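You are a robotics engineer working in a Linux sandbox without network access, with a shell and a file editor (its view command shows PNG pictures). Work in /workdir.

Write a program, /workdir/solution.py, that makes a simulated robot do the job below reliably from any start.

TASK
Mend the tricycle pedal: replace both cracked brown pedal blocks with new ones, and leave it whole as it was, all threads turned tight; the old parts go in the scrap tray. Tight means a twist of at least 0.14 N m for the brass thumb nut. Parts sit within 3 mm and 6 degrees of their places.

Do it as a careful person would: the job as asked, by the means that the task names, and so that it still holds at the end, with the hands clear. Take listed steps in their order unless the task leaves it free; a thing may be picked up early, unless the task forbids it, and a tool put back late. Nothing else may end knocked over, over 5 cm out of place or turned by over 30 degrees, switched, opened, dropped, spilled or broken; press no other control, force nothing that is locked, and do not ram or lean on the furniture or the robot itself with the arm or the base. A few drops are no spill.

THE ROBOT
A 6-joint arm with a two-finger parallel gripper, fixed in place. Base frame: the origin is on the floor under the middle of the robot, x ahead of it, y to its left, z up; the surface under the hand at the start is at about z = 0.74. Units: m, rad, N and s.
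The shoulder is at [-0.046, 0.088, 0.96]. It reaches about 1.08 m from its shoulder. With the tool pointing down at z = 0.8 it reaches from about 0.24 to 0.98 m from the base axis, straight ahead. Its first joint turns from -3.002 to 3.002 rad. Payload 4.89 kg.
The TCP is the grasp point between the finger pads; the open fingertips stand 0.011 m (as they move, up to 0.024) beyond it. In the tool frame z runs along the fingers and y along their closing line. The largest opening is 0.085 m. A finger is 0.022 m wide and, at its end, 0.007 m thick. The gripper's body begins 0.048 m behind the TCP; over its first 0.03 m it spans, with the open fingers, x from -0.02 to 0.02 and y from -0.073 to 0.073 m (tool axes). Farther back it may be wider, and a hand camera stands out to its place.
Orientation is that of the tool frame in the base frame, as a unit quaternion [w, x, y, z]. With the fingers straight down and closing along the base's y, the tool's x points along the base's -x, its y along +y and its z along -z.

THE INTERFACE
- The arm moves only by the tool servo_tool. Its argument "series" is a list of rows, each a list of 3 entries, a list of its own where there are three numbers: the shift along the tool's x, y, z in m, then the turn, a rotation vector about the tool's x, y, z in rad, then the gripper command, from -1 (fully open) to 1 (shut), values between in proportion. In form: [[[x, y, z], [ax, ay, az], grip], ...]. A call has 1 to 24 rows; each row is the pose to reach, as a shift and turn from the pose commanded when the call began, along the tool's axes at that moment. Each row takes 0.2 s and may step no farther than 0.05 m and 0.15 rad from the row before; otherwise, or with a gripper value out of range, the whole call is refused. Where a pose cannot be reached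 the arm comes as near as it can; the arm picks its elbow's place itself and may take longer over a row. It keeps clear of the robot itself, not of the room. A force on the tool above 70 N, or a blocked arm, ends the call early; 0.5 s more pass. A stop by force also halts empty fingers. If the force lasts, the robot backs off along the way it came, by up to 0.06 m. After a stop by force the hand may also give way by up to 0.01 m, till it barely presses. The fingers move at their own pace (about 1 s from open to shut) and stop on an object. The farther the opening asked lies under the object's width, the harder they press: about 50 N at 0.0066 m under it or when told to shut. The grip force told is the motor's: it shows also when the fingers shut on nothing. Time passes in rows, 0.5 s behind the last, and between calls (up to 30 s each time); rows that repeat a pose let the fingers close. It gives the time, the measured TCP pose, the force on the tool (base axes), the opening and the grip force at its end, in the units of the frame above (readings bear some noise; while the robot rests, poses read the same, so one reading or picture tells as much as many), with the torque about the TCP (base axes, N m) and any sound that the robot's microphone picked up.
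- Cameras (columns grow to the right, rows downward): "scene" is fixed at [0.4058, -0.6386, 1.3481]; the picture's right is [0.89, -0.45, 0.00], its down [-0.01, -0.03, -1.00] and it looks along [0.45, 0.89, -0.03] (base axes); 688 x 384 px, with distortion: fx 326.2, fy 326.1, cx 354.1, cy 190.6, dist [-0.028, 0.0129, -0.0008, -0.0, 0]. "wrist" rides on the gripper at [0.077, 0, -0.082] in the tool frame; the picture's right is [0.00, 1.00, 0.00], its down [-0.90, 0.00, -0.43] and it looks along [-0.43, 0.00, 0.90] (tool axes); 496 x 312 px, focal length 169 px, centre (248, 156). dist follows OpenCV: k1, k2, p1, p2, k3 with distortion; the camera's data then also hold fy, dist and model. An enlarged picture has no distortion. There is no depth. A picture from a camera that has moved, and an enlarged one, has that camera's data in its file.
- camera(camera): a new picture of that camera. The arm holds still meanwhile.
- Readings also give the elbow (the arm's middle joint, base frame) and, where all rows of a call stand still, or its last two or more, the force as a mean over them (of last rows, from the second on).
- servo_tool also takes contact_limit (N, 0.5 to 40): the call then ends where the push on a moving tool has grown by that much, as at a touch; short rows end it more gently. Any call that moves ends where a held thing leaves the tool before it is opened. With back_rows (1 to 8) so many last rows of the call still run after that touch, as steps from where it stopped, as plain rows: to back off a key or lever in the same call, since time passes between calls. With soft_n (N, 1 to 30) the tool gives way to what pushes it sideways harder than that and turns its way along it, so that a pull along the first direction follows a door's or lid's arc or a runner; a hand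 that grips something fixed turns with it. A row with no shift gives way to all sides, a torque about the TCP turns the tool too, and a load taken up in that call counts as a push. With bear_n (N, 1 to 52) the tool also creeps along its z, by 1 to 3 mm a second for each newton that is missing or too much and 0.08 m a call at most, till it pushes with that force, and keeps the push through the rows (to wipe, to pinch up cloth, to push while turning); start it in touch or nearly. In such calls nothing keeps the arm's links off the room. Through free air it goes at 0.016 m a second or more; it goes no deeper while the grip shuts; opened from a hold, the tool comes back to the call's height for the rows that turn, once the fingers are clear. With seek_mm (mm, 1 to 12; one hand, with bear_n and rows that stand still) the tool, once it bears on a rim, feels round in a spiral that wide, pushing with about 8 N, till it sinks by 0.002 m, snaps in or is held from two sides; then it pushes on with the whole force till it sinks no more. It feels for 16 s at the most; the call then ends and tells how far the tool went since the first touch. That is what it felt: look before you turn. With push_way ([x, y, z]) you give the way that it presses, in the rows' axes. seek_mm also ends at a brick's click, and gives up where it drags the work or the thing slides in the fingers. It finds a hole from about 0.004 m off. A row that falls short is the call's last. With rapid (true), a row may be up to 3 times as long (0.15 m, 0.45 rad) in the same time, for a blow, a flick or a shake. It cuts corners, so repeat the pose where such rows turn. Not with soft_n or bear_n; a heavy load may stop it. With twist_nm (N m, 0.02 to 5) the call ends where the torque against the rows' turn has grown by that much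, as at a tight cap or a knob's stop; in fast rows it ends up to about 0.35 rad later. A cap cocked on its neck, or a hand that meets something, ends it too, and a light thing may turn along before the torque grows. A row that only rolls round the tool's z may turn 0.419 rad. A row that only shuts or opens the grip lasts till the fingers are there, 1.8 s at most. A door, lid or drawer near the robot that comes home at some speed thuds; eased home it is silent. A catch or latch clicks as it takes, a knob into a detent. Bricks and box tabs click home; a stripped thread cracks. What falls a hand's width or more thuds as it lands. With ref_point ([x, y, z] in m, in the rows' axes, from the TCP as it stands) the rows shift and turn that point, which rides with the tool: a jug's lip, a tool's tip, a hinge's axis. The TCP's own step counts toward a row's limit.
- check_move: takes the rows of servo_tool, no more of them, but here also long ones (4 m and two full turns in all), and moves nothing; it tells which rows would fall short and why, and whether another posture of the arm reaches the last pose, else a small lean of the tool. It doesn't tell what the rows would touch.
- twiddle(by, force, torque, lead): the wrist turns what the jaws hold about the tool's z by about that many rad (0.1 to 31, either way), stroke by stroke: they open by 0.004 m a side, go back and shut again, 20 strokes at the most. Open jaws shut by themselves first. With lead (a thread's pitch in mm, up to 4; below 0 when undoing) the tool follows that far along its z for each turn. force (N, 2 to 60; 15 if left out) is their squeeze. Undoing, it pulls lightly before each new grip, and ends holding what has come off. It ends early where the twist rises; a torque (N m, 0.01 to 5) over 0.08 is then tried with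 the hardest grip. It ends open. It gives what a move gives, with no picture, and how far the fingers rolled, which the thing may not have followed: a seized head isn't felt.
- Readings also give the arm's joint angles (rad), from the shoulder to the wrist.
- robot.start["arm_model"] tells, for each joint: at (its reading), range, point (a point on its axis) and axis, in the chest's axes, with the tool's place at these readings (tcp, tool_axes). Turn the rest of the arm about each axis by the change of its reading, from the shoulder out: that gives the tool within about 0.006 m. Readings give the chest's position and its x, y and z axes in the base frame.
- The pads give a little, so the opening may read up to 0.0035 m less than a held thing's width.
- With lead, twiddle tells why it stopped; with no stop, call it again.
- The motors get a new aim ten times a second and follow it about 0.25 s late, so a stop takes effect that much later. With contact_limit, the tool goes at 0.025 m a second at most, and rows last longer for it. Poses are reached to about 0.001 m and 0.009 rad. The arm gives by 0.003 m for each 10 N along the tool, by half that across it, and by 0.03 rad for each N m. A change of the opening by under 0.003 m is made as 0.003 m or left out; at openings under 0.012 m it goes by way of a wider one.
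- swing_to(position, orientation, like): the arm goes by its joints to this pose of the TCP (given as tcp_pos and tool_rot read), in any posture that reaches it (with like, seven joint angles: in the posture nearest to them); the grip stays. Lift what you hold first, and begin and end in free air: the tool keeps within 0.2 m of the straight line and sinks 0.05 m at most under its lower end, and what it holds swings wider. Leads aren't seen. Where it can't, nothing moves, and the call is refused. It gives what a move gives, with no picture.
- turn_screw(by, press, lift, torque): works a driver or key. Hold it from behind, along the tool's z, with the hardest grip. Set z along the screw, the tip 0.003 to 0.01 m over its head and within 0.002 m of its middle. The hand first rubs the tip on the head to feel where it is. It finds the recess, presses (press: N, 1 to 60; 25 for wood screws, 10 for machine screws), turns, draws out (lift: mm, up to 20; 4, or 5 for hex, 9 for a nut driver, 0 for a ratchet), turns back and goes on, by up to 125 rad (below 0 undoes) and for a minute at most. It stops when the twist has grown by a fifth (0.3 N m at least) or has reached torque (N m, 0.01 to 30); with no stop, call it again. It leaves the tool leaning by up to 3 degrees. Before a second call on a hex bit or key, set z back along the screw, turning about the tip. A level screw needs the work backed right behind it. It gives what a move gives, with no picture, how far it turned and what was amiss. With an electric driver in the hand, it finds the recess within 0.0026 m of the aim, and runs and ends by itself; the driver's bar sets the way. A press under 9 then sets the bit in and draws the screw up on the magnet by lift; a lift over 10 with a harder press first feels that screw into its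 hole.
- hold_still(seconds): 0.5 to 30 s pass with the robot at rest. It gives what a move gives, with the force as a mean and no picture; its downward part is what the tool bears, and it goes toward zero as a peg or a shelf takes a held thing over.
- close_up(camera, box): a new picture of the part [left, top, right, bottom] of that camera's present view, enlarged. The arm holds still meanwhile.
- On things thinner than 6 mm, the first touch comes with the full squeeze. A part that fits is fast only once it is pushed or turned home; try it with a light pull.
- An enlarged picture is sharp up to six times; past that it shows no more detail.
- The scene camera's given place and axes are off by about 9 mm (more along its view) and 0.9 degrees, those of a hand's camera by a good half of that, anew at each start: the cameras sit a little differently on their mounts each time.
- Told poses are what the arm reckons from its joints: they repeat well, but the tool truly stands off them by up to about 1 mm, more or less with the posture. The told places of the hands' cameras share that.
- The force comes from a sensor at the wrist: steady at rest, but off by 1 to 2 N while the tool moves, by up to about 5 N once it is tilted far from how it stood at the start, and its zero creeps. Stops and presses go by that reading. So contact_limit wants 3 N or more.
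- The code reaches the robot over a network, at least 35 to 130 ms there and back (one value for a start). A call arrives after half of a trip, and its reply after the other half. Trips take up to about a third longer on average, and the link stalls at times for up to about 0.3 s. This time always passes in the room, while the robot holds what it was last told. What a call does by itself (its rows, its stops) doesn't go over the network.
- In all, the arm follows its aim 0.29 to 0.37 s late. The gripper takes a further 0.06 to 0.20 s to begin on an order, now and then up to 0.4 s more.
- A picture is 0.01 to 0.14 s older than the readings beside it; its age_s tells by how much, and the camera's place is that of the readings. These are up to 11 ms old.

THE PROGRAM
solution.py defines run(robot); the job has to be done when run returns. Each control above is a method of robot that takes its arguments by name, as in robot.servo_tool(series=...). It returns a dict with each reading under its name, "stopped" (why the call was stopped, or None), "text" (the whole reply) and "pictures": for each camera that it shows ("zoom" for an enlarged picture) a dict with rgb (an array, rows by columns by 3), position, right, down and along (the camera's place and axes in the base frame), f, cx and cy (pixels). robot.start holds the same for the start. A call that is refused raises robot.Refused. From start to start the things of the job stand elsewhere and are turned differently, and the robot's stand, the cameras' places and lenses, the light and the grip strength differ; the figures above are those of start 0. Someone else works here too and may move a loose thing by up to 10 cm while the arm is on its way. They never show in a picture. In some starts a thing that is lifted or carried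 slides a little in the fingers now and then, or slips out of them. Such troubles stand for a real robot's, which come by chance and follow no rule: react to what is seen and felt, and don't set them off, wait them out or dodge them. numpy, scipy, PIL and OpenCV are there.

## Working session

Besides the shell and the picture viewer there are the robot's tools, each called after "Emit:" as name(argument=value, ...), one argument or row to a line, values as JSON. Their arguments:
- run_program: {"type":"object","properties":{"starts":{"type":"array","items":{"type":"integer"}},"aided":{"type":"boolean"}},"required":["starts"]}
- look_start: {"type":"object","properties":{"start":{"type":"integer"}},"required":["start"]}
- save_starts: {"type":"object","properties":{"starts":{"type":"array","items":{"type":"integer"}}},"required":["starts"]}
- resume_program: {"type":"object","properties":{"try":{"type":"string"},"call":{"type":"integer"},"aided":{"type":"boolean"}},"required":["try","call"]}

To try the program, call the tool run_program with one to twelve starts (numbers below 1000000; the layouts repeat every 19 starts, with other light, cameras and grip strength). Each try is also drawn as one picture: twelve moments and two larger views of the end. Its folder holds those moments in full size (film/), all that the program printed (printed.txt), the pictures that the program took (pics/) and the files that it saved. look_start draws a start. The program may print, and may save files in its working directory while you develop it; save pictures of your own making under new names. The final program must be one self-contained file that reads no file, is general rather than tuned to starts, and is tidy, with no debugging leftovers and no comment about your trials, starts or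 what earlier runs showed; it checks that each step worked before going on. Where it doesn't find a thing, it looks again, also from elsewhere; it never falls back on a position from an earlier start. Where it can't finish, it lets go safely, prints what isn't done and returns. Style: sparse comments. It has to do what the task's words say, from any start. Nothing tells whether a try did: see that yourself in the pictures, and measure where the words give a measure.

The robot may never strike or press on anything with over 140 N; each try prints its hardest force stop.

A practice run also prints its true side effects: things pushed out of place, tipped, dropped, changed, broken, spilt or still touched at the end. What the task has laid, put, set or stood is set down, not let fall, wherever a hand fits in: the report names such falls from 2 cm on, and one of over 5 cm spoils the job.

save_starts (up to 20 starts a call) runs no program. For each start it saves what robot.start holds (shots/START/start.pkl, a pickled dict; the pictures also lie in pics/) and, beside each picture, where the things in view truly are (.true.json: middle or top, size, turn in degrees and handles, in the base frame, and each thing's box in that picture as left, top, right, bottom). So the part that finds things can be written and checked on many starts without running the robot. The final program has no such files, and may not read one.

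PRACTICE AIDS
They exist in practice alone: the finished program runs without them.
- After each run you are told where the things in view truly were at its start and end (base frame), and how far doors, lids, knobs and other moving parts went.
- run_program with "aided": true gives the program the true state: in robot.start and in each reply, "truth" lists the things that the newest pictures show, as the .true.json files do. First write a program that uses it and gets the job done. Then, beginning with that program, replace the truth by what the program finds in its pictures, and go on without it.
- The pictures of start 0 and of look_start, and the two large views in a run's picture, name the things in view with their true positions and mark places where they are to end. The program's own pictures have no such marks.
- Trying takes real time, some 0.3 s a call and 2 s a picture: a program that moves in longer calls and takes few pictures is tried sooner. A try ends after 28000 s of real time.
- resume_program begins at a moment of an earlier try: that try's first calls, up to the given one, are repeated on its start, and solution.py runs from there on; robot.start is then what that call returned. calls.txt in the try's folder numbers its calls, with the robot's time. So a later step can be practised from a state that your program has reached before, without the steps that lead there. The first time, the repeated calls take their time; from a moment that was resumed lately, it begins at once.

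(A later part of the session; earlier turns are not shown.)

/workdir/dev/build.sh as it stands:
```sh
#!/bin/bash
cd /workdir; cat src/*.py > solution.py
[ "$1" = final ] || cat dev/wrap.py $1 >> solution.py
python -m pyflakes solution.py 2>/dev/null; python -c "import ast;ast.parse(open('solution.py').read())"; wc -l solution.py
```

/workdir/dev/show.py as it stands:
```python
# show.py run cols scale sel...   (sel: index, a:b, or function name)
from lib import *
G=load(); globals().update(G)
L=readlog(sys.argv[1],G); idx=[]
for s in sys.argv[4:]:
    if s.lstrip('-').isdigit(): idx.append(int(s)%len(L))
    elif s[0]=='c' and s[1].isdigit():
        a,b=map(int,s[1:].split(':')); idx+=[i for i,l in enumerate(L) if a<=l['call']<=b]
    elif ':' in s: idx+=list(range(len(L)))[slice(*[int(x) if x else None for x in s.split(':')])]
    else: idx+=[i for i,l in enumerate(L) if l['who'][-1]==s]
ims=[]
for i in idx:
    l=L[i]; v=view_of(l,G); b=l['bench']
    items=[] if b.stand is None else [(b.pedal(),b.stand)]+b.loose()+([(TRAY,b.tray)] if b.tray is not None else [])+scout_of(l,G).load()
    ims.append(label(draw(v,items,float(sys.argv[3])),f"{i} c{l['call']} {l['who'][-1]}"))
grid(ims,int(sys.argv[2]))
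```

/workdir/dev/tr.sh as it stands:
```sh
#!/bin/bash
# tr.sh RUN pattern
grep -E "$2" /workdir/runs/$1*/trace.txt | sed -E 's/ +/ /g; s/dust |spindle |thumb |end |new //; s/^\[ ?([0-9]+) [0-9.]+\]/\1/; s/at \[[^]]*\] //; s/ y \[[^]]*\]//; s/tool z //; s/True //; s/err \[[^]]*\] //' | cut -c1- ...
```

```bash
cd /workdir; cat src/g_job.py
```

```text
# ---------------------------------------------------------------- the job

PLAY = 14 * MM  # how much wider than a part the fingers open to take it
LEANS = (0, 0.3, -0.3, 0.5, -0.5, 0.65, -0.65, 0.79, -0.79, 0.92, -0.92, 1.07, -1.07)
SKEWS = (0, 0.33, -0.33, 0.66, -0.66)
PINCH = 4 * MM  # how far under a part's width the fingers are told to go
TOPPLING = 1.3  # let go at this tilt, the plate settles flat with its hub up
STROKE = 2.78  # the last joint rolls between this and its negative
TIGHT = 0.22  # N m


def anywhere(_):
    return True


def upright(T):
    return T[2, 2] > 0.97


def from_above(kind, T, heading):
    return pose(apply(T, Z * kind.hold) + Z * TIP, facing(heading))


def lowest_finger(tool):
    return apply(tool, [(x * 11 * MM, 0, TIP) for x in (-1, 1)])[:, 2].min()


def from_aside(kind, T, heading, lean, waist, relief):
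    """A grip at that place along the part's z, raised to clear what is under the hand if it still holds well then."""
    beyond = (3 if kind is CAP and T[2, 2] < -0.97 else 8) * MM  # a cap has to be laid on its side with no drop
    tool = backed_off(pose(apply(T, Z * waist), facing(heading, lean)), TIP - beyond)
    width = span(kind, inv(tool) @ T)
    gap = relief.gaps(tool[None], hand_skin(opening_for(width)))[0]
    raised = shifted(tool, Z * np.clip(1.5 * MM - gap, 0, 14 * MM))
    return raised if span(kind, inv(raised) @ T, TIP - 2.5 * MM) > width - 0.4 * MM else tool


def opening_for(width):
    return round(min(width + PLAY, WIDEST), 3)


def square_sides(kind, T):
    """Headings from which the fingers close squarely on a part at T, each with the place along its z to take it by."""
    if abs(T[2, 2]) > 0.97:
        step = np.pi / 8 if kind is PLATE and upright(T) else kind.period or np.pi / 8
        return [(bearing(T[:3, 0]) + turn, kind.waist) for turn in np.arange(0, 6.2, step)]
    return [(bearing(T[:3, 2]) + k * np.pi / 2, kind.height / 2 if k % 2 else kind.waist) for k in range(4)]


def span(kind, hold, depth=TIP):
    """The width of what lies between the fingers, for a part's pose in the tool's frame."""
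    x, y, z = apply(hold, kind.shape.points).T
    return 2 * np.abs(y[(np.abs(x) < 13 * MM) & (z < depth)]).max(initial=0)


class Fitter:
    """The handling of single parts."""

    def __init__(self, robot):
        self.arm, self.bench = Arm(robot), Bench()
        self.pilot = Pilot(self.arm, self.bench)
        self.scout = Scout(self.pilot)

    # taking hold

    def grips(self, part, skews=(0,)):
        """Yields each free way to grip a loose part, the best first: the tool pose, its hover and the width across."""
        kind, T = part.kind, part.T
        relief = self.bench.relief(2 * MM, part)
        wished = self.pilot.outward(T[:3, 3]) + 1.1 * part.fumbles
        sides = sorted(square_sides(kind, T), key=lambda side: abs(wrap(side[0] - wished)))
        for skew, lean in itertools.product(skews, LEANS):
            tools = [from_above(kind, T, heading + skew) if upright(T) and lean == 0
                     else from_aside(kind, T, heading + skew, lean, waist, relief) for heading, waist in sides]
            for tool in sorted(tools, key=lambda tool: round(span(kind, inv(tool) @ T), 2)):
                width = span(kind, inv(tool) @ T)
                hover = self.pilot.hover(tool, relief, opening_for(width))
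                if hover is not None and 10 * MM < width < WIDEST - 10 * MM:
                    yield tool, hover, width

    def close_on(self, part, T, tool, width):
        """Goes in from the hover and grips the part, which is at T."""
        arm, kind = self.arm, part.kind
        if not arm.feel(tool, 4 * MM, 5):
            arm.settle(tool)
        part.T, part.last_seen = None, apply(T, kind.shape.middle)
        if arm.T[2, 3] > tool[2, 3] + 2.5 * MM:
            part.fumbles += 1
            raise Setback("the fingers met something on the way in")
        grip = inv(arm.T) @ T
        grip[1, 3] = (inv(tool) @ T)[1, 3]
        arm.squeeze(min(width, kind.width) - PINCH, max(width, kind.width))
        self.pilot.held, self.pilot.grip = part, grip

    def pick(self, part, tool, hover, width):
        """Takes a loose part up; False if a last look shows that it has moved."""
        self.arm.spread(opening_for(width))
        self.pilot.travel(hover)
        before = part.T
        if not self.scout.refine(part):
            return False
        change = part.T @ inv(before)
        if apart(apply(change, tool[:3, 3]), tool[:3, 3]) > 5 * MM:
            return False
        self.arm.slide(change @ hover)
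        self.close_on(part, part.T, change @ tool, width)
        self.arm.slide(shifted(self.arm.T, Z * 0.012))
        return True

    def fetch(self, part):
        """Ends with a loose part held upright from above, after setting it up and nearer where need be."""
        for _ in range(10):
            if part.T is None:
                self.scout.search(part)
            grip = next(self.grips(part), None)
            if grip and upright(part.T) and grip[0][2, 2] < -0.999:
                if self.pick(part, *grip):
                    return
            else:
                self.restage(part)
        raise Setback(f"no good hold on the {part.kind.name}")

    def turnings(self, part):
        """Grips, each with an attitude nearer to upright that the part can then be given."""
        tilt = angle_between(part.T[:3, 2], Z)
        left = 0 if upright(part.T) else TOPPLING if part.kind is PLATE else 0 if tilt < 2.2 else tilt - np.pi / 2
        options = []
        for grip in self.grips(part):
            tool = grip[0]
            for axis in (tool[:3, 1], -tool[:3, 1], tool[:3, 0], -tool[:3, 0]):
                R = rot((tilt - left) * axis)
                steepness = min(-tool[2, 2], -(R @ tool[:3, 2])[2])
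                if abs(angle_between(R @ part.T[:3, 2], Z) - left) < 0.05 and steepness > 0.45:
                    options.append((steepness, grip, R @ part.T[:3, :3]))
                    break
        return [option[1:] for option in sorted(options, key=lambda option: -option[0])]

    def restaging(self, part):
        """A grip, the attitude in which to set the part down, and a test for the pose that it is then to have."""
        for grip, R in self.turnings(part):
            if self.pilot.plan(grip[1]) and next(self.board_berths(part, inv(grip[0]) @ part.T, grip[2], R), None):
                return grip, R, anywhere

        def can_go_on(T):
            trial = Part(part.kind)
            trial.T = T
            return upright(T) or len(self.turnings(trial)) > 2

        for grip in self.grips(part, SKEWS):
            berths = self.board_berths(part, inv(grip[0]) @ part.T, grip[2], part.T[:3, :3])
            if self.pilot.plan(grip[1]) and any(can_go_on(berth[0]) for berth in itertools.islice(berths, 30)):
                return grip, part.T[:3, :3], can_go_on
        raise Stuck(f"the {part.kind.name} lies where the hand can't get at it")

    def restage(self, part):
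        """Moves a part to a free spot, turning it toward upright, or else so that it can be turned next."""
        grip, R, suits = self.restaging(part)
        if self.pick(part, *grip):
            self.park(part, R, suits)
            part.lose(part.last_seen)

    # setting down

    def parking(self, part):
        spots = self.bench.free_spots(0.04, self.bench.stand[:3, 3], part)
        return [spot for spot in spots if self.arm.reaches(pose(spot + Z * 0.19, facing(self.pilot.outward(spot))))]

    def berths(self, part, hold, width, R, spots, gap=24 * MM):
        """Yields ways to set a part down in attitude R, turned about the vertical: its pose, the tool's and the hover."""
        shape = part.kind.shape
        relief, roomy = self.bench.relief(4 * MM, part), self.bench.relief(gap, part)
        offset = bearing(self.arm.T[:3, 1]) - bearing(R @ hold[1, :3])
        for spot, turn in itertools.product(spots, sorted(np.arange(-7, 9) * np.pi / 8, key=abs)):
            T = shape.resting(rot(Z * (offset + turn)) @ R, spot)
            tool = T @ inv(hold)
            short = spot[2] + MM - lowest_finger(tool)
            if short < 10 * MM and roomy.gaps(T[None], shape.points)[0] > -MM:
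                tool = shifted(tool, Z * max(short, 0))
                hover = self.pilot.hover(tool, relief, opening_for(width))
                if hover is not None:
                    yield T, tool, hover

    def board_berths(self, part, hold, width, R):
        berths = self.berths(part, hold, width, R, self.parking(part)[:60])
        return (berth for berth in berths if self.bench.is_clear(part.kind.shape, berth[0]))

    def set_down(self, part, T, tool, hover):
        """Lowers the held part from over its place till it bears, and lets go."""
        arm = self.arm
        arm.follow(line(arm.T, shifted(tool, Z * (arm.T[2, 3] - tool[2, 3]))))
        if not arm.feel(shifted(tool, Z * 5 * MM), 4 * MM):
            arm.feel(shifted(tool, -Z * 7 * MM), 1 * MM)
        if arm.T[2, 3] > tool[2, 3] + 12 * MM:
            arm.slide(shifted(arm.T, Z * 0.02))
            return False
        self.let_go(arm.width + PLAY - 2 * MM)
        part.T, part.last_seen = T, apply(T, part.kind.shape.middle)
        arm.slide(hover)
        self.scout.refine(part)
        return True

    def let_go(self, opening):
        self.arm.spread(opening)
        self.arm.rest()
        self.pilot.held = None

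    def over(self, tool):
        return shifted(tool, Z * (self.pilot.CRUISE + self.pilot.CLEARANCE))

    def surroundings(self):
        """Spots on the board round the pedal."""
        bench = self.bench
        x, y, _ = apply(inv(bench.board), bench.stand[:3, 3])
        return apply(bench.board, [(x - 0.13, y + 0.03, 0), (x, y + 0.12, 0), (x + 0.13, y + 0.03, 0)])

    def park(self, part, R=None, suits=anywhere):
        bench = self.bench
        if R is None:
            R = rot(Z * bearing((self.arm.T @ self.pilot.grip)[:3, 0]))
        for _ in range(10):
            berths = self.board_berths(part, self.pilot.grip, self.arm.width, R)
            berth = next((b for b in berths if suits(b[0]) and self.pilot.plan(self.over(b[1]))), None)
            if berth is None:
                bench.cluttered[:] = bench.seen[:] = False
                suits = anywhere
                self.scout.look_over(self.surroundings())
                continue
            spot = np.r_[apply(berth[0], part.kind.shape.middle)[:2], bench.level]
            self.pilot.travel(self.over(berth[1]))
            self.scout.note_clutter(spot, 0.12)
            if bench.is_clear(part.kind.shape, berth[0]):
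                if self.set_down(part, *berth):
                    return
                bench.cluttered |= np.linalg.norm(bench.cells - spot, axis=1) < part.kind.size / 2
        raise Stuck(f"no room to set the {part.kind.name} down")

    def scrap(self, part):
        """Sets the held part down in the tray, in the attitude that it has."""
        bench, R = self.bench, (self.arm.T @ self.pilot.grip)[:3, :3]
        for _ in range(5):
            grid = [(x, y, TRAY_FLOOR) for x in np.linspace(-0.03, 0.03, 5) for y in np.linspace(-0.026, 0.026, 5)]
            others = [apply(T, shape.middle) for shape, T in bench.loose()]
            spots = sorted(apply(bench.tray, grid), key=lambda spot: 0.1 * apart(spot, bench.stand[:3, 3])
                           + 2 * abs(apply(inv(bench.tray), spot)[1]) / 3 - min([0.06] + [apart(spot, o) for o in others]))
            berth = next(self.berths(part, self.pilot.grip, self.arm.width, R, spots, 6 * MM), None)
            if berth is None:
                break
            self.pilot.travel(self.over(berth[1]))
            before = bench.tray
            if not self.scout.see_tray([before]):
                self.scout.find_tray()
            elif apart(before[:3, 3], bench.tray[:3, 3]) < 4 * MM and self.set_down(part, *berth):
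                return
        raise Setback("no room in the scrap tray")

    # on the pedal

    def work_heading(self):
        """Along the pedal's length, so that the fingers close across it."""
        stand = self.bench.stand
        base = self.arm.posture(pose(stand[:3, 3] + Z * 0.15, facing(0)))[0][0]
        return base + wrap(bearing(stand[:3, 0]) - base, np.pi)

    def go_over_post(self, post, tool_at, height):
        """Hovers over a tool pose that depends on the pedal's, and makes sure that the pedal is still there."""
        self.pilot.travel(shifted(tool_at(), Z * height))
        if not self.scout.pedal_in_place(post):
            self.scout.remeasure_pedal()
            self.pilot.travel(shifted(tool_at(), Z * height))
        return tool_at()

    def take_off(self, part):
        arm, kind, post = self.arm, part.kind, part.post
        arm.spread(kind.width + PLAY - 2 * MM)

        def place():
            return shifted(self.bench.seat(kind, post), Z * part.proud)

        tool = self.go_over_post(post, lambda: from_above(kind, place(), self.work_heading()),
                                 PEDAL_TOP + 0.02 - kind.seat - kind.hold)
        self.close_on(part, place(), tool, kind.width)
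        if kind is NUT:
            self.unscrew(tool)
        foot = (arm.T @ self.pilot.grip)[2, 3]
        clear = shifted(arm.T, Z * (self.bench.level + kind.post + 4 * MM - foot))
        if arm.feel(clear, (1 if kind is CAP else 4) * MM, 20 if kind is CAP else 7):
            raise Setback(f"the {kind.name} won't come off")
        part.post = None

    def regrip(self, tool, roll, opening=NUT.width - PINCH):
        """Opens a little, rolls the wrist round and grips the nut again."""
        arm = self.arm
        arm.spread(NUT.width + 6 * MM)
        arm.twist(roll - arm.roll)
        arm.settle(arm.rolled(tool, roll))
        arm.squeeze(opening, NUT.width)

    def unscrew(self, tool):
        arm, rise = self.arm, STROKE / np.pi * PITCH
        for stroke in range(14):
            self.regrip(shifted(tool, Z * min(stroke, 7) * rise), STROKE)
            arm.twist(-2 * STROKE, -1.2 * rise)
            start, pull = arm.T, arm.force[2]
            arm.servo([np.r_[-Z * 2 * MM, 0, 0, 0]])
            if arm.force[2] > pull - 2.5 and arm.T[2, 3] > start[2, 3] + MM:
                return
            arm.servo([np.r_[Z * 2 * MM, 0, 0, 0]])
        raise Setback("the thumb nut won't come off")

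    def lower_onto(self, kind, aim):
        """Lowers the held part over its post, feeling round for the hole; gives the aim that found it."""
        arm = self.arm
        arm.feel(shifted(aim, Z * (kind.post - kind.seat + 3 * MM)), 4 * MM)
        for offset in np.vstack([np.zeros((1, 2)), circle(0.8, 6), circle(1.5, 10), circle(2.2, 14)]) * MM:
            goal = shifted(aim, (*offset, 0))
            caught = shifted(goal, Z * (kind.caught - kind.seat))
            arm.settle(shifted(goal, Z * (arm.T[2, 3] - goal[2, 3])))
            arm.feel(shifted(caught, -Z * 2 * MM), (2 if kind.height > 0.03 else 1.5) * MM)
            if arm.T[2, 3] < caught[2, 3]:
                return goal
            arm.slide(shifted(arm.T, Z * 2.5 * MM))
        raise Setback(f"the {kind.name} won't go on")

    def slide_home(self, kind, goal):
        """Takes the part on down its post, giving way sideways, till it bears on its seat."""
        arm = self.arm
        for limit, stride in ((8, 4 * MM), (8, MM), (12, MM), (16, MM)):
            left = arm.T[2, 3] - goal[2, 3] + (3 * MM if stride < 2 * MM else -4 * MM)
            if left > stride:
                rows = line(arm.T, shifted(arm.T, -Z * left), stride)[1:]
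                arm.run_through(rows, contact_limit=limit, soft_n=2)
            if stride < 2 * MM and arm.T[2, 3] < goal[2, 3] + 2.5 * MM:
                return
        raise Setback(f"the {kind.name} won't go home")

    def press_home(self, goal):
        """Pushes the cap on till it snaps, or else with well over the force that this takes."""
        arm = self.arm
        for force in (14, 22):
            arm.sounds = ""
            arm.feel(shifted(goal, -Z * 12 * MM), 0.7 * MM, force)
            home = arm.T[2, 3] < goal[2, 3] + 2.5 * MM
            arm.slide(shifted(arm.T, Z * 2 * MM))
            if "snap" in arm.sounds:
                return
        if not home:
            raise Setback("the dust cap won't go home")

    def put_on(self, part, post):
        arm, kind = self.arm, part.kind

        def aim():
            seat, heading = self.bench.seat(kind, post), self.work_heading()
            tools = [T @ inv(self.pilot.grip) for T in turned(seat, np.arange(0, 6.28, kind.period or np.pi / 36))]
            return min(tools, key=lambda tool: (not arm.reaches(tool), abs(wrap(bearing(-tool[:3, 0]) - heading))))

        tool = self.go_over_post(post, aim, PEDAL_TOP + 0.018 - kind.seat)
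        tool = self.lower_onto(kind, tool)
        if kind is CAP:
            self.press_home(tool)
        elif kind is not NUT:
            self.slide_home(kind, tool)
        part.post, part.proud = post, 0.0
        if kind is NUT:
            self.screw_on()
        self.let_go(kind.width + (6 * MM if kind is NUT else PLAY - 4 * MM))
        self.rise()

    def rise(self):
        height = self.bench.level + PEDAL_TOP + 0.018 + TIP
        self.arm.slide(shifted(self.arm.T, Z * max(height - self.arm.T[2, 3], 0)))

    def screw_on(self):
        arm, sink = self.arm, STROKE / np.pi * PITCH
        tool = arm.T
        for stroke in range(10):
            if stroke:
                self.regrip(shifted(tool, -Z * min(stroke * sink, 5 * MM)), -STROKE)
            start = arm.roll
            arm.twist(STROKE - start, sink * (STROKE - start) / (2 * STROKE), twist_nm=0.08)
            if arm.stopped and self.tighten():
                return
        raise Setback("the thumb nut won't go tight")

    def tighten(self):
        """Turns on slowly with the hardest grip; True once two fresh grips have both met the full twist."""
        tool = self.arm.T
        for twists in ((TIGHT - 0.03, TIGHT - 0.03, TIGHT - 0.05), (TIGHT, TIGHT - 0.02, TIGHT - 0.04)):
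            self.regrip(tool, -1.0, 0.0)
            if not any(self.wrench(twist) for twist in twists):
                return False
        return True

    def wrench(self, twist):
        self.arm.rest(2.0)
        self.arm.servo([np.r_[0, 0, 0, Z * 0.03 * k] for k in range(1, 25)], twist_nm=twist)
        return bool(self.arm.stopped)

    # whole steps

    def recover(self, setback):
        """Frees the hand after a setback, and finds out whether that has left the part on a post."""
        arm, bench, part = self.arm, self.bench, self.pilot.held
        if part is not None and part.post is None and not isinstance(setback, Slipped):
            self.park(part)
            return part.lose(part.last_seen)
        spot = arm.T[:3, 3]
        if part is not None and part.post is None:
            part.lose(spot)
        self.let_go(max(arm.width, 0.024) + 6 * MM)
        arm.slide(backed_off(arm.T, 0.04))
        if part is not None:
            taken = [other.post for other in bench.parts if other is not part and other.kind.shape is part.kind.shape]
            for post in (0.0,) if part.kind in (PLATE, BUSH, CAP) else POSTS:
                if post not in taken and apart(bench.seat(part.kind, post)[:3, 3], spot) < 0.02:
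                    self.scout.sits_on(part, post)

    def persist(self, step, *arguments):
        setback = None
        for _ in range(10):
            try:
                if setback is not None:
                    self.recover(setback)
                return step(*arguments)
            except (Setback, self.arm.robot.Refused) as trouble:
                print(f"Trying again: {trouble}")
                setback = trouble
        raise Stuck("too many setbacks")

    def retire(self):
        """Sets down what the hand still holds and takes the hand clear."""
        part = self.pilot.held
        with contextlib.suppress(Setback, Stuck, self.arm.robot.Refused):
            if part is not None and part.post is None:
                self.park(part)
        with contextlib.suppress(Setback, self.arm.robot.Refused):
            if self.pilot.held is not None and self.pilot.held.post is not None:
                self.let_go(self.arm.width + 6 * MM)
            self.arm.slide(backed_off(self.arm.T, 0.06))

    def get_bearings(self):
        self.scout.find_pedal()
        self.scout.calibrate()
        views = self.scout.survey()
        for part in self.bench.parts:
            if part.kind is NEW and part.T is None:
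                self.scout.search(part, views)
        self.scout.look_over(self.surroundings())

    def lay_aside(self, part):
        if part.post is not None:
            self.take_off(part)
            self.park(part)
        if part.T is None:
            with contextlib.suppress(Missing):  # it is sought again when its turn comes
                self.scout.search(part)

    def discard(self, part):
        if part.post is not None:
            self.take_off(part)
            self.scrap(part)
        if part.T is None:
            with contextlib.suppress(Missing):  # it is sought again at the end
                self.see_scrapped(part)

    def see_scrapped(self, part):
        for _ in range(5):
            self.scout.check_on(part)
            if self.bench.in_tray(apply(part.T, part.kind.shape.middle), 8 * MM):
                return
            grip = next((grip for grip in self.grips(part, SKEWS) if self.pilot.plan(grip[1])), None)
            if grip and self.pick(part, *grip):
                self.scrap(part)
        raise Setback("an old block won't stay in the scrap tray")

    def refit(self, kind, post):
        """Fits a part of that kind: one that is badly on the post, or is lost, or else the nearest."""
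        spares = [part for part in self.bench.parts if part.kind is kind and part.post in (None, post)]
        part = min(spares, key=lambda p: (p.post is None, 0 if p.T is None else apart(p.T[:3, 3], self.arm.hub)))
        if part.post is None:
            self.fetch(part)
        else:
            self.take_off(part)
        self.put_on(part, post)
        if not self.scout.sits_on(part, post) or part.proud > 2.5 * MM:
            raise Setback(f"the {kind.name} isn't in its seat")


def run(robot):
    fitter = Fitter(robot)
    cap, bush, plate = Part(CAP, 0.0), Part(BUSH, 0.0), Part(PLATE, 0.0)
    nuts, old = [Part(NUT, post) for post in POSTS], [Part(OLD, post) for post in POSTS]
    fitter.bench.parts = [*old, Part(NEW), Part(NEW), plate, *nuts, bush, cap]
    steps = [("find the pedal, the tray and the new blocks", fitter.get_bearings)]
    steps += [(f"take the {part.kind.name} off", fitter.lay_aside, part) for part in (cap, bush, *nuts, plate)]
    steps += [("put an old block in the scrap tray", fitter.discard, part) for part in old]
    steps += [(f"fit the {kind.name}", fitter.refit, kind, post)
              for kind in (NEW, PLATE, NUT, BUSH, CAP) for post in (POSTS if kind in (NEW, NUT) else (0.0,))]
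    steps += [("see that an old block is in the scrap tray", fitter.see_scrapped, part) for part in old]
    try:
        while steps:
            fitter.persist(*steps[0][1:])
            steps.pop(0)
        print("The pedal is mended.")
    except Stuck as trouble:
        print(f"Stopped: {trouble}. Not done: {'; '.join(step[0] for step in steps)}.")
    fitter.retire()
```

```bash
cd /workdir; cat dev/wrap.py; cat dev/e14.py; cat dev/ed.py; dev/tr.sh 026_start4 "DROP|identify|pick|Trying|STUCK|refine.*False|close_on" 200 | head -80
```

```text
# ======== DEV WRAPPER ========
import io, sys, pickle, time, traceback
np.set_printoptions(precision=4, suppress=True, linewidth=170)
LOG = []; STATE = dict(truth={}, t=0.0, n=0, call=0)
class Proxy:
    def __init__(s, robot):
        s._r = robot; s.start = robot.start; s.Refused = robot.Refused
    def __getattr__(s, name):
        def call(**kw):
            r = getattr(s._r, name)(**kw)
            STATE['call'] += 1
            if STATE['call'] > 1600: raise KeyError('dev limit')
            STATE['t'] = r.get('time_s', STATE['t'])
            if 'pictures' in r and r['pictures']: STATE['things'] = r.get('truth'); STATE['pic'] = list(r['pictures'].values())[0]
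            if (r.get('stopped') and 'as was asked' not in r['stopped'] and 'amount asked' not in r['stopped']) or r.get('heard'):
                say('  .', name, 'stopped:', str(r.get('stopped'))[:60], 'heard:', r.get('heard'), np.array(r['tcp_pos']), np.array(r['wrist_force']), r['grip_width'])
            return r
        return call
def say(*a): print(f"[{STATE['call']:4d} {STATE['t']:6.1f}]", *a)
NAMES = {'new block': 'new white', 'old block': 'cracked', 'end plate': 'red end', 'thumb nut': 'thumb nut', 'spindle bush': 'bush', 'dust cap': 'dust cap'}
def vs_truth(kind, T):
    if T is None: return None
    mid = apply(T, kind.shape.middle)
    L = [t for t in STATE.get('things') or [] if NAMES[kind.name] in t['name'] and 'centre' in t]
    txt = f"at {mid.round(4)} tilt {np.degrees(angle_between(T[:3,2],Z)):.1f}"
    if not L: return txt
    t = min(L, key=lambda t: np.linalg.norm(mid - t['centre']))
    return txt + f" err {((mid - t['centre']) / MM).round(1)} true tilt {t['tilt']}"
def trace(cls, name, after=None, before=None):
    f = getattr(cls, name)
    def g(self, *a, **k):
        if before: before(self, *a)
        r = f(self, *a, **k)
        if after: after(self, r, *a)
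        return r
    setattr(cls, name, g)
def keep(self, view, *a):
    p = STATE['pic']
    ok, png = cv2.imencode('.png', np.asarray(p['rgb'])[:, :, ::-1])
    LOG.append(dict(call=STATE['call'], who=[f.name for f in traceback.extract_stack()[-7:-2] if f.name != 'g'], pic={k: v for k, v in p.items() if k != 'rgb'}, png=png, T=self.arm.T, width=self.arm.width, mount=self.mount, wood=self.wood,
        truth=STATE.get('things'), stand=self.bench.stand, tray=self.bench.tray, board=(self.bench.board, self.bench.board_half),
        parts=[(q.kind.name, q.post, q.T) for q in self.bench.parts], cells=(self.bench.seen, self.bench.cluttered) if self.bench.seen is None else (self.bench.seen.copy(), self.bench.cluttered.copy()), held=None if self.pilot.held is None else self.bench.parts.index(self.pilot.held), grip=self.pilot.grip))
trace(Scout, 'snap', keep)
def stand_txt(b):
    L = [t for t in STATE.get('things') or [] if 'stand' in t['name']]
    return f"{b.stand[:3,3]} yaw {np.degrees(bearing(b.stand[:3,0])):.2f} " + (f"true {L[0]['centre']} {L[0]['yaw']}" if L else '')
trace(Scout, 'find_pedal', lambda s, r: say('pedal', stand_txt(s.bench), 'wood', s.wood))
trace(Scout, 'calibrate', lambda s, r: say('calib', stand_txt(s.bench), 'mount', (s.mount[:3, 3] / MM).round(1), np.degrees(rotvec(s.mount[:3, :3])).round(2)))
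trace(Scout, 'remeasure_pedal', lambda s, r: say('REMEASURED', stand_txt(s.bench)))
trace(Scout, 'survey', lambda s, r: say('board', s.bench.board[:3, 3], s.bench.board_half, 'tray', s.bench.tray[:3, 3], np.degrees(bearing(s.bench.tray[:3, 0])).round(1)))
trace(Scout, 'identify', lambda s, r, part, point: say('identify', part.kind.name, point.round(3), r, vs_truth(part.kind, part.T), np.round(STATE.get('shows', 0), 2)))
trace(Scout, 'shows', lambda s, r, *a: (STATE.update(shows=r), STATE.setdefault('all', []).append(r)))
trace(Scout, 'sits_on', before=lambda *a: STATE.update(all=[]))
trace(Scout, 'refine', lambda s, r, part: say('refine', part.kind.name, r, vs_truth(part.kind, part.T), round(STATE['shows'], 2)))
trace(Scout, 'look_over', lambda s, r, *a: say('looked over', s.bench.seen.mean().round(2), s.bench.cluttered.mean().round(3)))
trace(Scout, 'sits_on', lambda s, r, part, post: say('sits_on', part.kind.name, post, r, round(part.proud * 1000, 1), round(max(STATE['all']), 2), vs_truth(part.kind, s.bench.seat(part.kind, post))))
trace(Scout, 'see_tray', lambda s, r, g: say('see_tray', r, s.bench.tray is not None and (s.bench.tray[:3, 3], round(np.degrees(bearing(s.bench.tray[:3, 0])), 1))))
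for n in ('lay_aside', 'discard', 'refit', 'restage', 'see_scrapped'):
    trace(Fitter, n, before=lambda s, part, *a, n=n: say('==', n, getattr(part, 'kind', part).name))
trace(Fitter, 'wrench', lambda s, r, t: STATE.setdefault('tw', []).append((round(t, 2), r, round(s.arm.roll, 2), round(float(s.arm.torque[2]), 2))))
trace(Fitter, 'tighten', lambda s, r: say('tighten', r, STATE.pop('tw', None), s.arm.T[2, 3]))
trace(Arm, 'feel', lambda s, r, goal, *a: STATE.get('verbose') and say('   feel', r, ((s.T - goal)[:3, 3] / MM).round(1), goal[:3, 3], s.force, s.width))
trace(Fitter, 'lower_onto', before=lambda s, *a: STATE.update(verbose=True))
trace(Fitter, 'lower_onto', lambda s, *a: STATE.update(verbose=False))
trace(Fitter, 'recover', before=lambda s, *a: STATE.update(verbose=False))
trace(Fitter, 'lower_onto', lambda s, r, kind, aim: say('lowered', kind.name, ((r - aim)[:3, 3] / MM).round(1), ((s.arm.T - r)[:3, 3] / MM).round(1), s.arm.force))
trace(Fitter, 'slide_home', lambda s, r, kind, aim: say('home', kind.name, ((s.arm.T - aim)[:3, 3] / MM).round(1), np.degrees(rotvec(s.arm.T[:3, :3] @ aim[:3, :3].T)).round(1), s.arm.force))
trace(Fitter, 'press_home', lambda s, r, aim: say('pressed', ((s.arm.T - aim)[:3, 3] / MM).round(1), s.arm.force))
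trace(Fitter, 'pick', before=lambda s, part, tool, hover, width: say('pick', part.kind.name, 'tool z', tool[:3, 2].round(2), 'y', tool[:3, 1].round(2), 'width', round(width * 1000)))
trace(Fitter, 'set_down', lambda s, r, part, T, tool, hover: say('set_down', r, 'tool z', tool[:3, 2].round(2), vs_truth(part.kind, T)))
trace(Fitter, 'regrip', lambda s, *a: STATE.update(strokes=STATE.get('strokes', 0) + 1))
trace(Fitter, 'screw_on', lambda s, *a: say('strokes', STATE['strokes']), before=lambda *a: STATE.update(strokes=0))
_run = run
def run(robot):
    t0 = time.process_time()
    OUT, BUF = sys.stdout, io.StringIO(); sys.stdout = BUF
    try:
        _run(Proxy(robot))
    except Exception:
        print(traceback.format_exc()[-900:])
    say('cpu', round(time.process_time() - t0), 'pictures', len(LOG))
    sys.stdout = OUT; open('trace.txt', 'w').write(BUF.getvalue())
    print('\n'.join(l[:170] for l in BUF.getvalue().split('\n') if l and (l[0] != '[' or 'cpu' in l))[-700:])
    pickle.dump(LOG, open('log.pkl', 'wb'))

def _run(robot):
    f = Fitter(robot); arm, b = f.arm, f.bench
    rng = np.random.default_rng(int(np.asarray(robot.start['pictures']['wrist']['rgb']).sum()) % 100000)
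    cap, bush, plate = Part(CAP, 0.0), Part(BUSH, 0.0), Part(PLATE, 0.0)
    nuts, old = [Part(NUT, post) for post in POSTS], [Part(OLD, post) for post in POSTS]
    b.parts = [*old, Part(NEW), Part(NEW), plate, *nuts, bush, cap]
    f.persist(f.get_bearings)
    def drop(part, lean, h):
        spot = f.parking(part)[rng.integers(3, 25)]
        out = f.pilot.outward(spot)
        for turn in rng.permutation([2.0, -2.0, 2.6, -2.6, 1.3, -1.3]):
            T = pose(spot + Z * (h + 0.03), facing(out + turn, -lean))
            if arm.reaches(T) and f.pilot.hover(T, b.relief(0.01), 0.04) is not None and f.pilot.plan(shifted(T, Z * 0.05)):
                f.pilot.travel(shifted(T, Z * 0.05)); arm.slide(T); break
        else: say('no drop pose'); return f.park(part)
        say('DROP', part.kind.name, lean, h)
        f.let_go(0.05); arm.rest(2); part.lose(arm.T[:3, 3]); arm.slide(backed_off(arm.T, 0.04))
    def hold(part):
        if part.post is not None: f.take_off(part)
        else: f.fetch(part)
    for part in (cap, bush, nuts[0]):
        try:
            for lean, h in ((1.05, 0.03), (0.3, 0.15), (0.7, 0.09)):
                f.persist(lambda: (hold(part), drop(part, lean, h)))
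            f.persist(lambda: (hold(part), f.park(part)))
        except Stuck as e:
            print('STUCK', part.kind.name, e); say('truth', [(t['name'], t['centre'], t['tilt']) for t in STATE.get('things') or [] if NAMES[part.kind.name] in t['name']])
    f.retire()
B='/workdir/src/b_parts.py'; A='/workdir/src/a_geom.py'; C='/workdir/src/c_view.py'; D='/workdir/src/d_arm.py'; E_='/workdir/src/e_bench.py'; F='/workdir/src/f_scout.py'; J='/workdir/src/g_job.py'; W='/workdir/dev/wrap.py'
def sub(f,a,b,n=1):
    s=open(f).read(); assert a in s,(f,a); open(f,'w').write(s.replace(a,b) if n==0 else s.replace(a,b,n))
def between(f,a,b,new):
    s=open(f).read(); i=s.index(a); j=s.index(b,i+1) if b else len(s); open(f,'w').write(s[:i]+new+s[j:])
46 identify block [0.703 0.592 0.76 ] tilt 0.0 true tilt 0 0.73
54 identify block [0.648 0.479 0.76 ] tilt 0.0 true tilt 0 0.79
83 pick cap [ 0. 0. -1.] width 22
99 DROP cap 0.3 0.15
116 identify cap [0.729 0.331 0.758] tilt 0.0 true tilt 0 0.96
116 pick cap [ 0. 0. -1.] width 21
134 DROP cap 0.7 0.09
151 identify cap [0.611 0.258 0.758] tilt 0.0 true tilt 0 0.93
151 pick cap [ 0. 0. -1.] width 22
Trying again: the fingers met something on the way in
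173 identify cap [0.61 0.258 0.758] tilt 0.0 true tilt 0 0.97
173 pick cap [ 0. 0. -1.] width 22
Trying again: the fingers met something on the way in
196 identify cap [0.611 0.258 0.758] tilt 0.0 true tilt 0 0.85
196 pick cap [ 0. 0. -1.] width 21
Trying again: the fingers met something on the way in
219 identify cap [0.611 0.259 0.758] tilt 0.0 true tilt 0 0.84
219 pick cap [ 0. 0. -1.] width 22
Trying again: the fingers met something on the way in
242 identify cap [0.611 0.259 0.758] tilt 0.0 true tilt 0 0.96
242 pick cap [ 0. 0. -1.] width 21
Trying again: the fingers met something on the way in
265 identify cap [0.611 0.258 0.758] tilt 0.0 true tilt 0 0.9
265 pick cap [ 0. 0. -1.] width 22
Trying again: the fingers met something on the way in
287 identify cap [0.611 0.259 0.758] tilt 0.0 true tilt 0 0.95
287 pick cap [ 0. 0. -1.] width 22
Trying again: the fingers met something on the way in
310 identify cap [0.611 0.258 0.758] tilt 0.0 true tilt 0 0.94
310 pick cap [ 0. 0. -1.] width 22
Trying again: the fingers met something on the way in
333 identify cap [0.611 0.259 0.758] tilt 0.0 true tilt 0 0.93
333 pick cap [ 0. 0. -1.] width 22
Trying again: the fingers met something on the way in
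355 identify cap [0.611 0.258 0.758] tilt 0.0 true tilt 0 0.95
355 pick cap [ 0. 0. -1.] width 22
Trying again: the fingers met something on the way in
STUCK cap too many setbacks
377 DROP bush 1.05 0.03
395 identify bush [0.728 0.344 0.758] tilt 63.0 true tilt 64 0.79
395 pick bush [ 0.04 0.48 -0.88] width 22
432 identify bush [0.71 0.352 0.758] tilt 0.0 true tilt 0 0.62
432 pick bush [ 0. 0. -1.] width 22
450 DROP bush 0.3 0.15
466 identify bush [0.728 0.44 0.758] tilt 180.0 true tilt 180 0.7
466 pick bush [ 0.03 0.71 -0.7 ] width 22
502 identify bush [0.707 0.35 0.758] tilt 90.0 true tilt 90 0.69
502 pick bush [ 0.07 0.87 -0.48] width 22
Trying again: nothing between the fingers
533 identify bush [0.706 0.356 0.758] tilt 63.0 true tilt 64 0.78
533 pick bush [ 0. 0. -1.] width 25
Trying again: nothing between the fingers
564 identify bush [0.706 0.356 0.758] tilt 90.0 true tilt 90 0.67
564 pick bush [ 0. 0. -1.] width 17
603 identify bush [0.709 0.351 0.758] tilt 90.0 true tilt 90 0.67
603 pick bush [ 0.08 0.87 -0.48] width 22
Trying again: nothing between the fingers
634 identify bush [0.709 0.35 0.758] tilt 90.0 true tilt 90 0.72
634 pick bush [ 0.06 0.71 -0.7 ] width 22
677 identify bush [0.71 0.351 0.758] tilt 0.0 true tilt 0 0.68
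677 pick bush [ 0. 0. -1.] width 22
Trying again: nothing between the fingers
710 identify bush [0.701 0.422 0.758] tilt 63.0 true tilt 64 0.75
710 pick bush [-0.42 0.23 -0.88] width 22
Trying again: nothing between the fingers
742 identify bush [0.7 0.422 0.758] tilt 63.0 true tilt 64 0.73
742 pick bush [-0.46 0.12 -0.88] width 22
784 identify bush [0.712 0.352 0.758] tilt 0.0 true tilt 0 0.67
784 pick bush [ 0. 0. -1.] width 22
Trying again: nothing between the fingers
814 identify bush [0.744 0.335 0.758] tilt 0.0 true tilt 0 0.63
814 pick bush [ 0. 0. -1.] width 22
830 DROP bush 0.7 0.09
845 identify bush [0.733 0.313 0.758] tilt 63.0 true tilt 64 0.78
845 pick bush [ 0.13 -0.46 -0.88] width 22
883 identify bush [0.709 0.352 0.758] tilt 0.0 true tilt 0 0.67
883 pick bush [ 0. 0. -1.] width 22
988 DROP nut 1.05 0.03
1006 identify nut [0.589 0.238 0.759] tilt 89.8 true tilt 90 0.69
1006 pick nut [ 0.11 0.7 -0.7 ] width 19
```

```bash
cd /workdir; sed -n 1,400p runs/026_start4/trace.txt | grep -n -E "^\[ *(1[5-9][0-9]|[ 0-9]{1,2}[0-9]) " | cut -c1-200 | sed -n 1,45p; python dev/show.py 026_start4 3 1 c150:156
```

```text
1:[   6    5.1] pedal [0.6177 0.3512 0.749 ] yaw -90.20 true [0.615, 0.35, 0.815] -90.0 wood [0.1526 0.2842]
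2:[  31   52.6] calib [0.615  0.3502 0.7497] yaw -89.94 true [0.615, 0.35, 0.815] -90.0 mount [ 3.1 -2.5 -1.6] [-0.05 -0.36 -0.38]
3:[  39   70.5] see_tray True (array([0.6898, 0.145 , 0.7497]), np.float64(90.0))
4:[  39   70.5] board [0.6799 0.3501 0.7497] [0.3011 0.1514] tray [0.6898 0.145  0.7497] 90.0
5:[  46   84.2] identify new block [0.703 0.592 0.76 ] True at [0.6899 0.5817 0.7817] tilt 0.0 err [-0.1 -0.3  0.7] true tilt 0 0.73
6:[  54   98.5] identify new block [0.648 0.479 0.76 ] True at [0.6387 0.4768 0.7817] tilt 0.0 err [-0.3 -0.2  0.7] true tilt 0 0.79
7:[  61  107.2] looked over 0.54 0.011
8:[  72  126.0]   . servo_tool stopped: None heard: pop [0.6152 0.3501 0.9121] [ 0.  -0.4 -0.4] 0.0221
9:[  72  126.0] no drop pose
10:[  83  140.4] refine dust cap True at [0.7085 0.3511 0.7578] tilt 0.0 err [-0.5  0.1  0.8] true tilt 0 0.94
11:[  83  140.4] set_down True tool z [ 0. -0. -1.] at [0.7086 0.3511 0.7578] tilt 0.0 err [-0.4  0.1  0.8] true tilt 0
12:[  83  140.4] pick dust cap tool z [ 0.  0. -1.] y [-0.75  0.67  0.  ] width 22
13:[  86  144.3] refine dust cap True at [0.7084 0.3508 0.7578] tilt 0.0 err [-0.6 -0.2  0.8] true tilt 0 0.94
14:[  99  164.1] DROP dust cap 0.3 0.15
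15:[ 100  165.5]   . servo_tool stopped: None heard: thud [0.7232 0.3357 0.9295] [-0.5 -0.5 -0.3] 0.0496
16:[ 116  189.1] identify dust cap [0.729 0.331 0.758] True at [0.7281 0.3319 0.7578] tilt 0.0 err [ 0.1 -0.1  0.8] true tilt 0 0.96
17:[ 116  189.1] pick dust cap tool z [ 0.  0. -1.] y [-0.66  0.75  0.  ] width 21
18:[ 120  195.3] refine dust cap True at [0.728  0.3315 0.7578] tilt 0.0 err [ 0.  -0.5  0.8] true tilt 0 0.93
19:[ 134  219.4] DROP dust cap 0.7 0.09
20:[ 151  246.7] identify dust cap [0.611 0.258 0.758] True at [0.6101 0.2581 0.7578] tilt 0.0 err [0.1 0.1 0.8] true tilt 0 0.93
21:[ 151  246.7] pick dust cap tool z [ 0.  0. -1.] y [-0.99  0.1   0.  ] width 22
22:[ 155  252.6] refine dust cap True at [0.6101 0.2579 0.7578] tilt 0.0 err [ 0.1 -0.1  0.8] true tilt 0 0.9
24:[ 173  277.7] identify dust cap [0.61  0.258 0.758] True at [0.6097 0.2579 0.7578] tilt 0.0 err [-0.3 -0.1  0.8] true tilt 0 0.97
25:[ 173  277.7] pick dust cap tool z [ 0.  0. -1.] y [-1.   -0.01  0.  ] width 22
26:[ 177  283.5] refine dust cap True at [0.6105 0.2581 0.7578] tilt 0.0 err [0.5 0.1 0.8] true tilt 0 0.9
28:[ 196  311.3] identify dust cap [0.611 0.258 0.758] True at [0.6101 0.2581 0.7578] tilt 0.0 err [0.1 0.1 0.8] true tilt 0 0.85
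29:[ 196  311.3] pick dust cap tool z [ 0.  0. -1.] y [-0.99  0.14  0.  ] width 21
30:[ 200  316.9] refine dust cap True at [0.6102 0.2578 0.7578] tilt 0.0 err [ 0.2 -0.2  0.8] true tilt 0 0.9
32:[ 219  344.3] identify dust cap [0.611 0.259 0.758] True at [0.61   0.2582 0.7578] tilt 0.0 err [0.  0.2 0.8] true tilt 0 0.84
33:[ 219  344.3] pick dust cap tool z [ 0.  0. -1.] y [-1.    0.07  0.  ] width 22
34:[ 223  350.1] refine dust cap True at [0.6103 0.2581 0.7578] tilt 0.0 err [0.3 0.1 0.8] true tilt 0 0.91
36:[ 242  377.6] identify dust cap [0.611 0.259 0.758] True at [0.6101 0.2581 0.7578] tilt 0.0 err [0.1 0.1 0.8] true tilt 0 0.96
37:[ 242  377.6] pick dust cap tool z [ 0.  0. -1.] y [-1.    0.06  0.  ] width 21
38:[ 246  383.2] refine dust cap True at [0.6102 0.2579 0.7578] tilt 0.0 err [ 0.2 -0.1  0.8] true tilt 0 0.9
40:[ 265  411.0] identify dust cap [0.611 0.258 0.758] True at [0.6099 0.2581 0.7578] tilt 0.0 err [-0.1  0.1  0.8] true tilt 0 0.9
41:[ 265  411.0] pick dust cap tool z [ 0.  0. -1.] y [-1.    0.05  0.  ] width 22
42:[ 269  416.7] refine dust cap True at [0.6102 0.258  0.7578] tilt 0.0 err [0.2 0.  0.8] true tilt 0 0.9
44:[ 287  441.6] identify dust cap [0.611 0.259 0.758] True at [0.6102 0.2584 0.7578] tilt 0.0 err [0.2 0.4 0.8] true tilt 0 0.95
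45:[ 287  441.6] pick dust cap tool z [ 0.  0. -1.] y [-1.    0.08  0.  ] width 22
46:[ 291  447.3] refine dust cap True at [0.61   0.2581 0.7578] tilt 0.0 err [0.  0.1 0.8] true tilt 0 0.9
48:[ 310  474.6] identify dust cap [0.611 0.258 0.758] True at [0.61   0.258  0.7578] tilt 0.0 err [0.  0.  0.8] true tilt 0 0.94
49:[ 310  474.6] pick dust cap tool z [ 0.  0. -1.] y [-1.    0.08  0.  ] width 22
50:[ 314  480.5] refine dust cap True at [0.6102 0.2581 0.7578] tilt 0.0 err [0.2 0.1 0.8] true tilt 0 0.9
52:[ 333  508.2] identify dust cap [0.611 0.259 0.758] True at [0.6101 0.2581 0.7578] tilt 0.0 err [0.1 0.1 0.8] true tilt 0 0.93
53:[ 333  508.2] pick dust cap tool z [ 0.  0. -1.] y [-1.   0.1  0. ] width 22
```

```bash
cd /workdir; sed -n 19,30p runs/026_start4/trace.txt | cut -c1-220; head -5 runs/026_start4/calls.txt; sed -n 150,162p runs/026_start4/calls.txt | cut -c1-300; ls runs/026_start4 runs/026_start4/film | head -40
```

```text
[ 134  219.4] DROP dust cap 0.7 0.09
[ 151  246.7] identify dust cap [0.611 0.258 0.758] True at [0.6101 0.2581 0.7578] tilt 0.0 err [0.1 0.1 0.8] true tilt 0 0.93
[ 151  246.7] pick dust cap tool z [ 0.  0. -1.] y [-0.99  0.1   0.  ] width 22
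[ 155  252.6] refine dust cap True at [0.6101 0.2579 0.7578] tilt 0.0 err [ 0.1 -0.1  0.8] true tilt 0 0.9
Trying again: the fingers met something on the way in
[ 173  277.7] identify dust cap [0.61  0.258 0.758] True at [0.6097 0.2579 0.7578] tilt 0.0 err [-0.3 -0.1  0.8] true tilt 0 0.97
[ 173  277.7] pick dust cap tool z [ 0.  0. -1.] y [-1.   -0.01  0.  ] width 22
[ 177  283.5] refine dust cap True at [0.6105 0.2581 0.7578] tilt 0.0 err [0.5 0.1 0.8] true tilt 0 0.9
Trying again: the fingers met something on the way in
[ 196  311.3] identify dust cap [0.611 0.258 0.758] True at [0.6101 0.2581 0.7578] tilt 0.0 err [0.1 0.1 0.8] true tilt 0 0.85
[ 196  311.3] pick dust cap tool z [ 0.  0. -1.] y [-0.99  0.14  0.  ] width 21
[ 200  316.9] refine dust cap True at [0.6102 0.2578 0.7578] tilt 0.0 err [ 0.2 -0.2  0.8] true tilt 0 0.9
1 1.1 s servo_tool
2 2.8 s servo_tool
3 2.9 s camera
4 3.8 s servo_tool
5 5.1 s servo_tool
150 246.7 s servo_tool
151 246.8 s close_up
152 249.6 s servo_tool
153 250.5 s servo_tool
154 252.6 s servo_tool
155 252.8 s close_up
156 253.8 s servo_tool
157 257.4 s servo_tool
158 258.6 s servo_tool
159 259.6 s hold_still
160 260.7 s servo_tool
161 261.7 s servo_tool
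162 264.4 s servo_tool
runs/026_start4:
calls.txt
film
film.png
log.pkl
pics
printed.txt
solution.py
trace.txt

runs/026_start4/film:
00_0s.png
01_59s.png
02_119s.png
03_187s.png
04_296s.png
05_456s.png
06_634s.png
07_823s.png
08_1013s.png
09_1252s.png
10_1541s.png
11_1828s.png
```

View /workdir/dev/m.png

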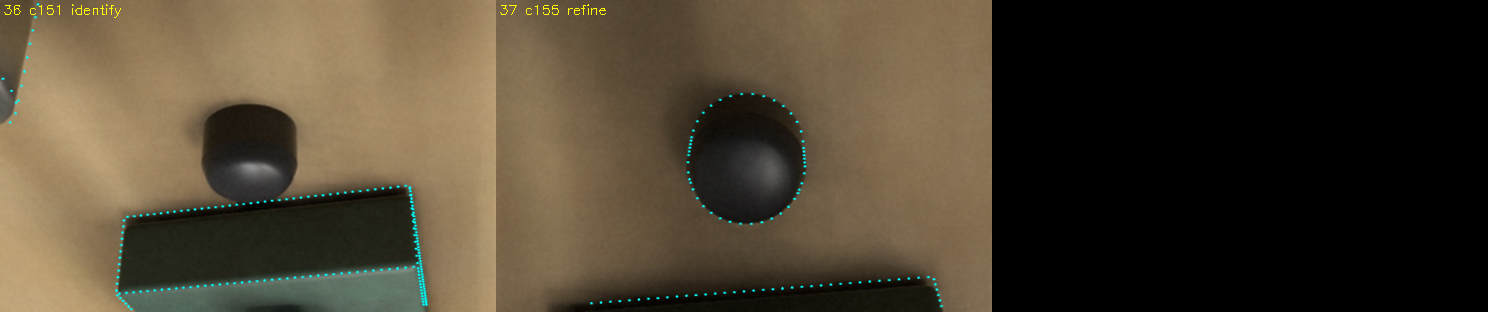

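```bash
cd /workdir; python - <<'E'
from PIL import Image
import glob
fs=sorted(glob.glob('runs/026_start4/film/*.png'))
ims=[Image.open(f) for f in fs]
print([i.size for i in ims])
W=Image.new('RGB',(ims[0].size[0]*2,ims[0].size[1]))
W.paste(ims[4],(0,0));W.paste(ims[5],(ims[0].size[0],0));W.save('dev/m.png')
E
tail -30 runs/026_start4/printed.txt | cut -c1-250
```

```text
[(640, 400), (640, 400), (640, 400), (640, 400), (640, 400), (640, 400), (640, 400), (640, 400), (640, 400), (640, 400), (640, 400), (640, 400)]
in
Trying again: the fingers met something on the way in
Trying again: the fingers met something on the way in
Trying again: the fingers met something on the way in
Trying again: the fingers met something on the way in
Trying again: the fingers met something on the way in
Trying again: the fingers met something on the way in
Trying again: the fingers met something on the way in
STUCK dust cap too many setbacks
Trying again: nothing between the fingers
Trying again: nothing between the fingers
Trying again: nothing between the fingers
Trying again: nothing between the fingers
Trying again: nothing between the fingers
Trying again: nothing between the fingers
[1182 1827.7] cpu 128 pictures 206
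```

View /workdir/dev/m.png

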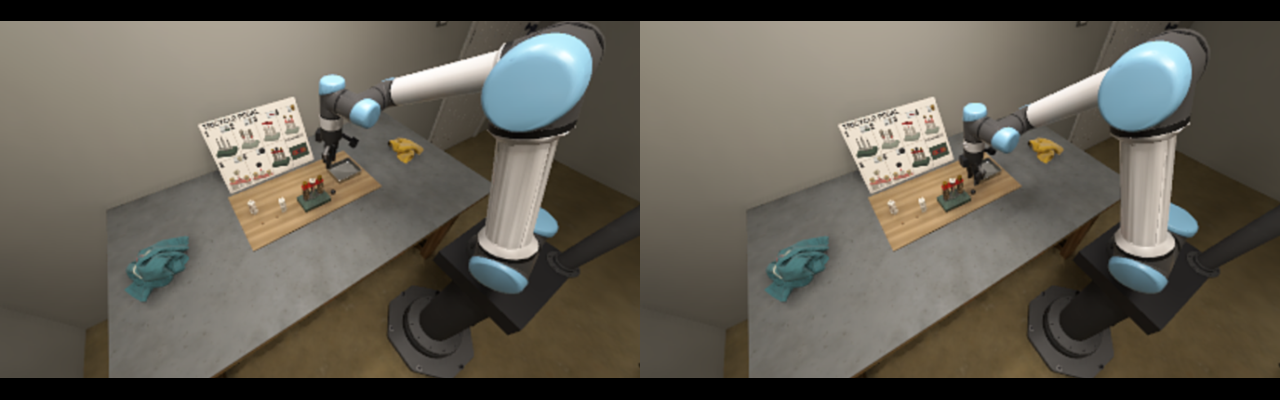

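```bash
cd /workdir; cat > dev/e16.py <<'E'

def _run(robot):
    r = robot._r
    def pr(x): print('P', np.round(x['tcp_pos'],4), np.round(x['wrist_force'],1), np.round(x['ft_torque'],3), x['grip_width'], x['stopped'])
    pr(r.start)
    g = 1 - 2*0.036/0.085
    x = r.servo_tool(series=[[[0,0,0.004*k],[0,0,0],g] for k in range(1,17)], contact_limit=5); pr(x)
    x = r.hold_still(seconds=1); pr(x)
    p = r.camera(camera='scene')['pictures']['scene']
    P = np.array(x['tcp_pos']) - p['position']
    u = p['cx'] + p['f'] * (P @ p['right']) / (P @ p['along']); v = p['cy'] + p['f'] * (P @ p['down']) / (P @ p['along'])
    r.close_up(camera='scene', box=[int(u-57), int(v-45), int(u+57), int(v+19)])
    r.camera(camera='wrist')
    x = r.servo_tool(series=[[[0,0,0.001*k],[0,0,0],g] for k in range(1,4)], contact_limit=5); pr(x)
    x = r.hold_still(seconds=1); pr(x)
E
dev/build.sh dev/e16.py
```

```text
1851 solution.py
```

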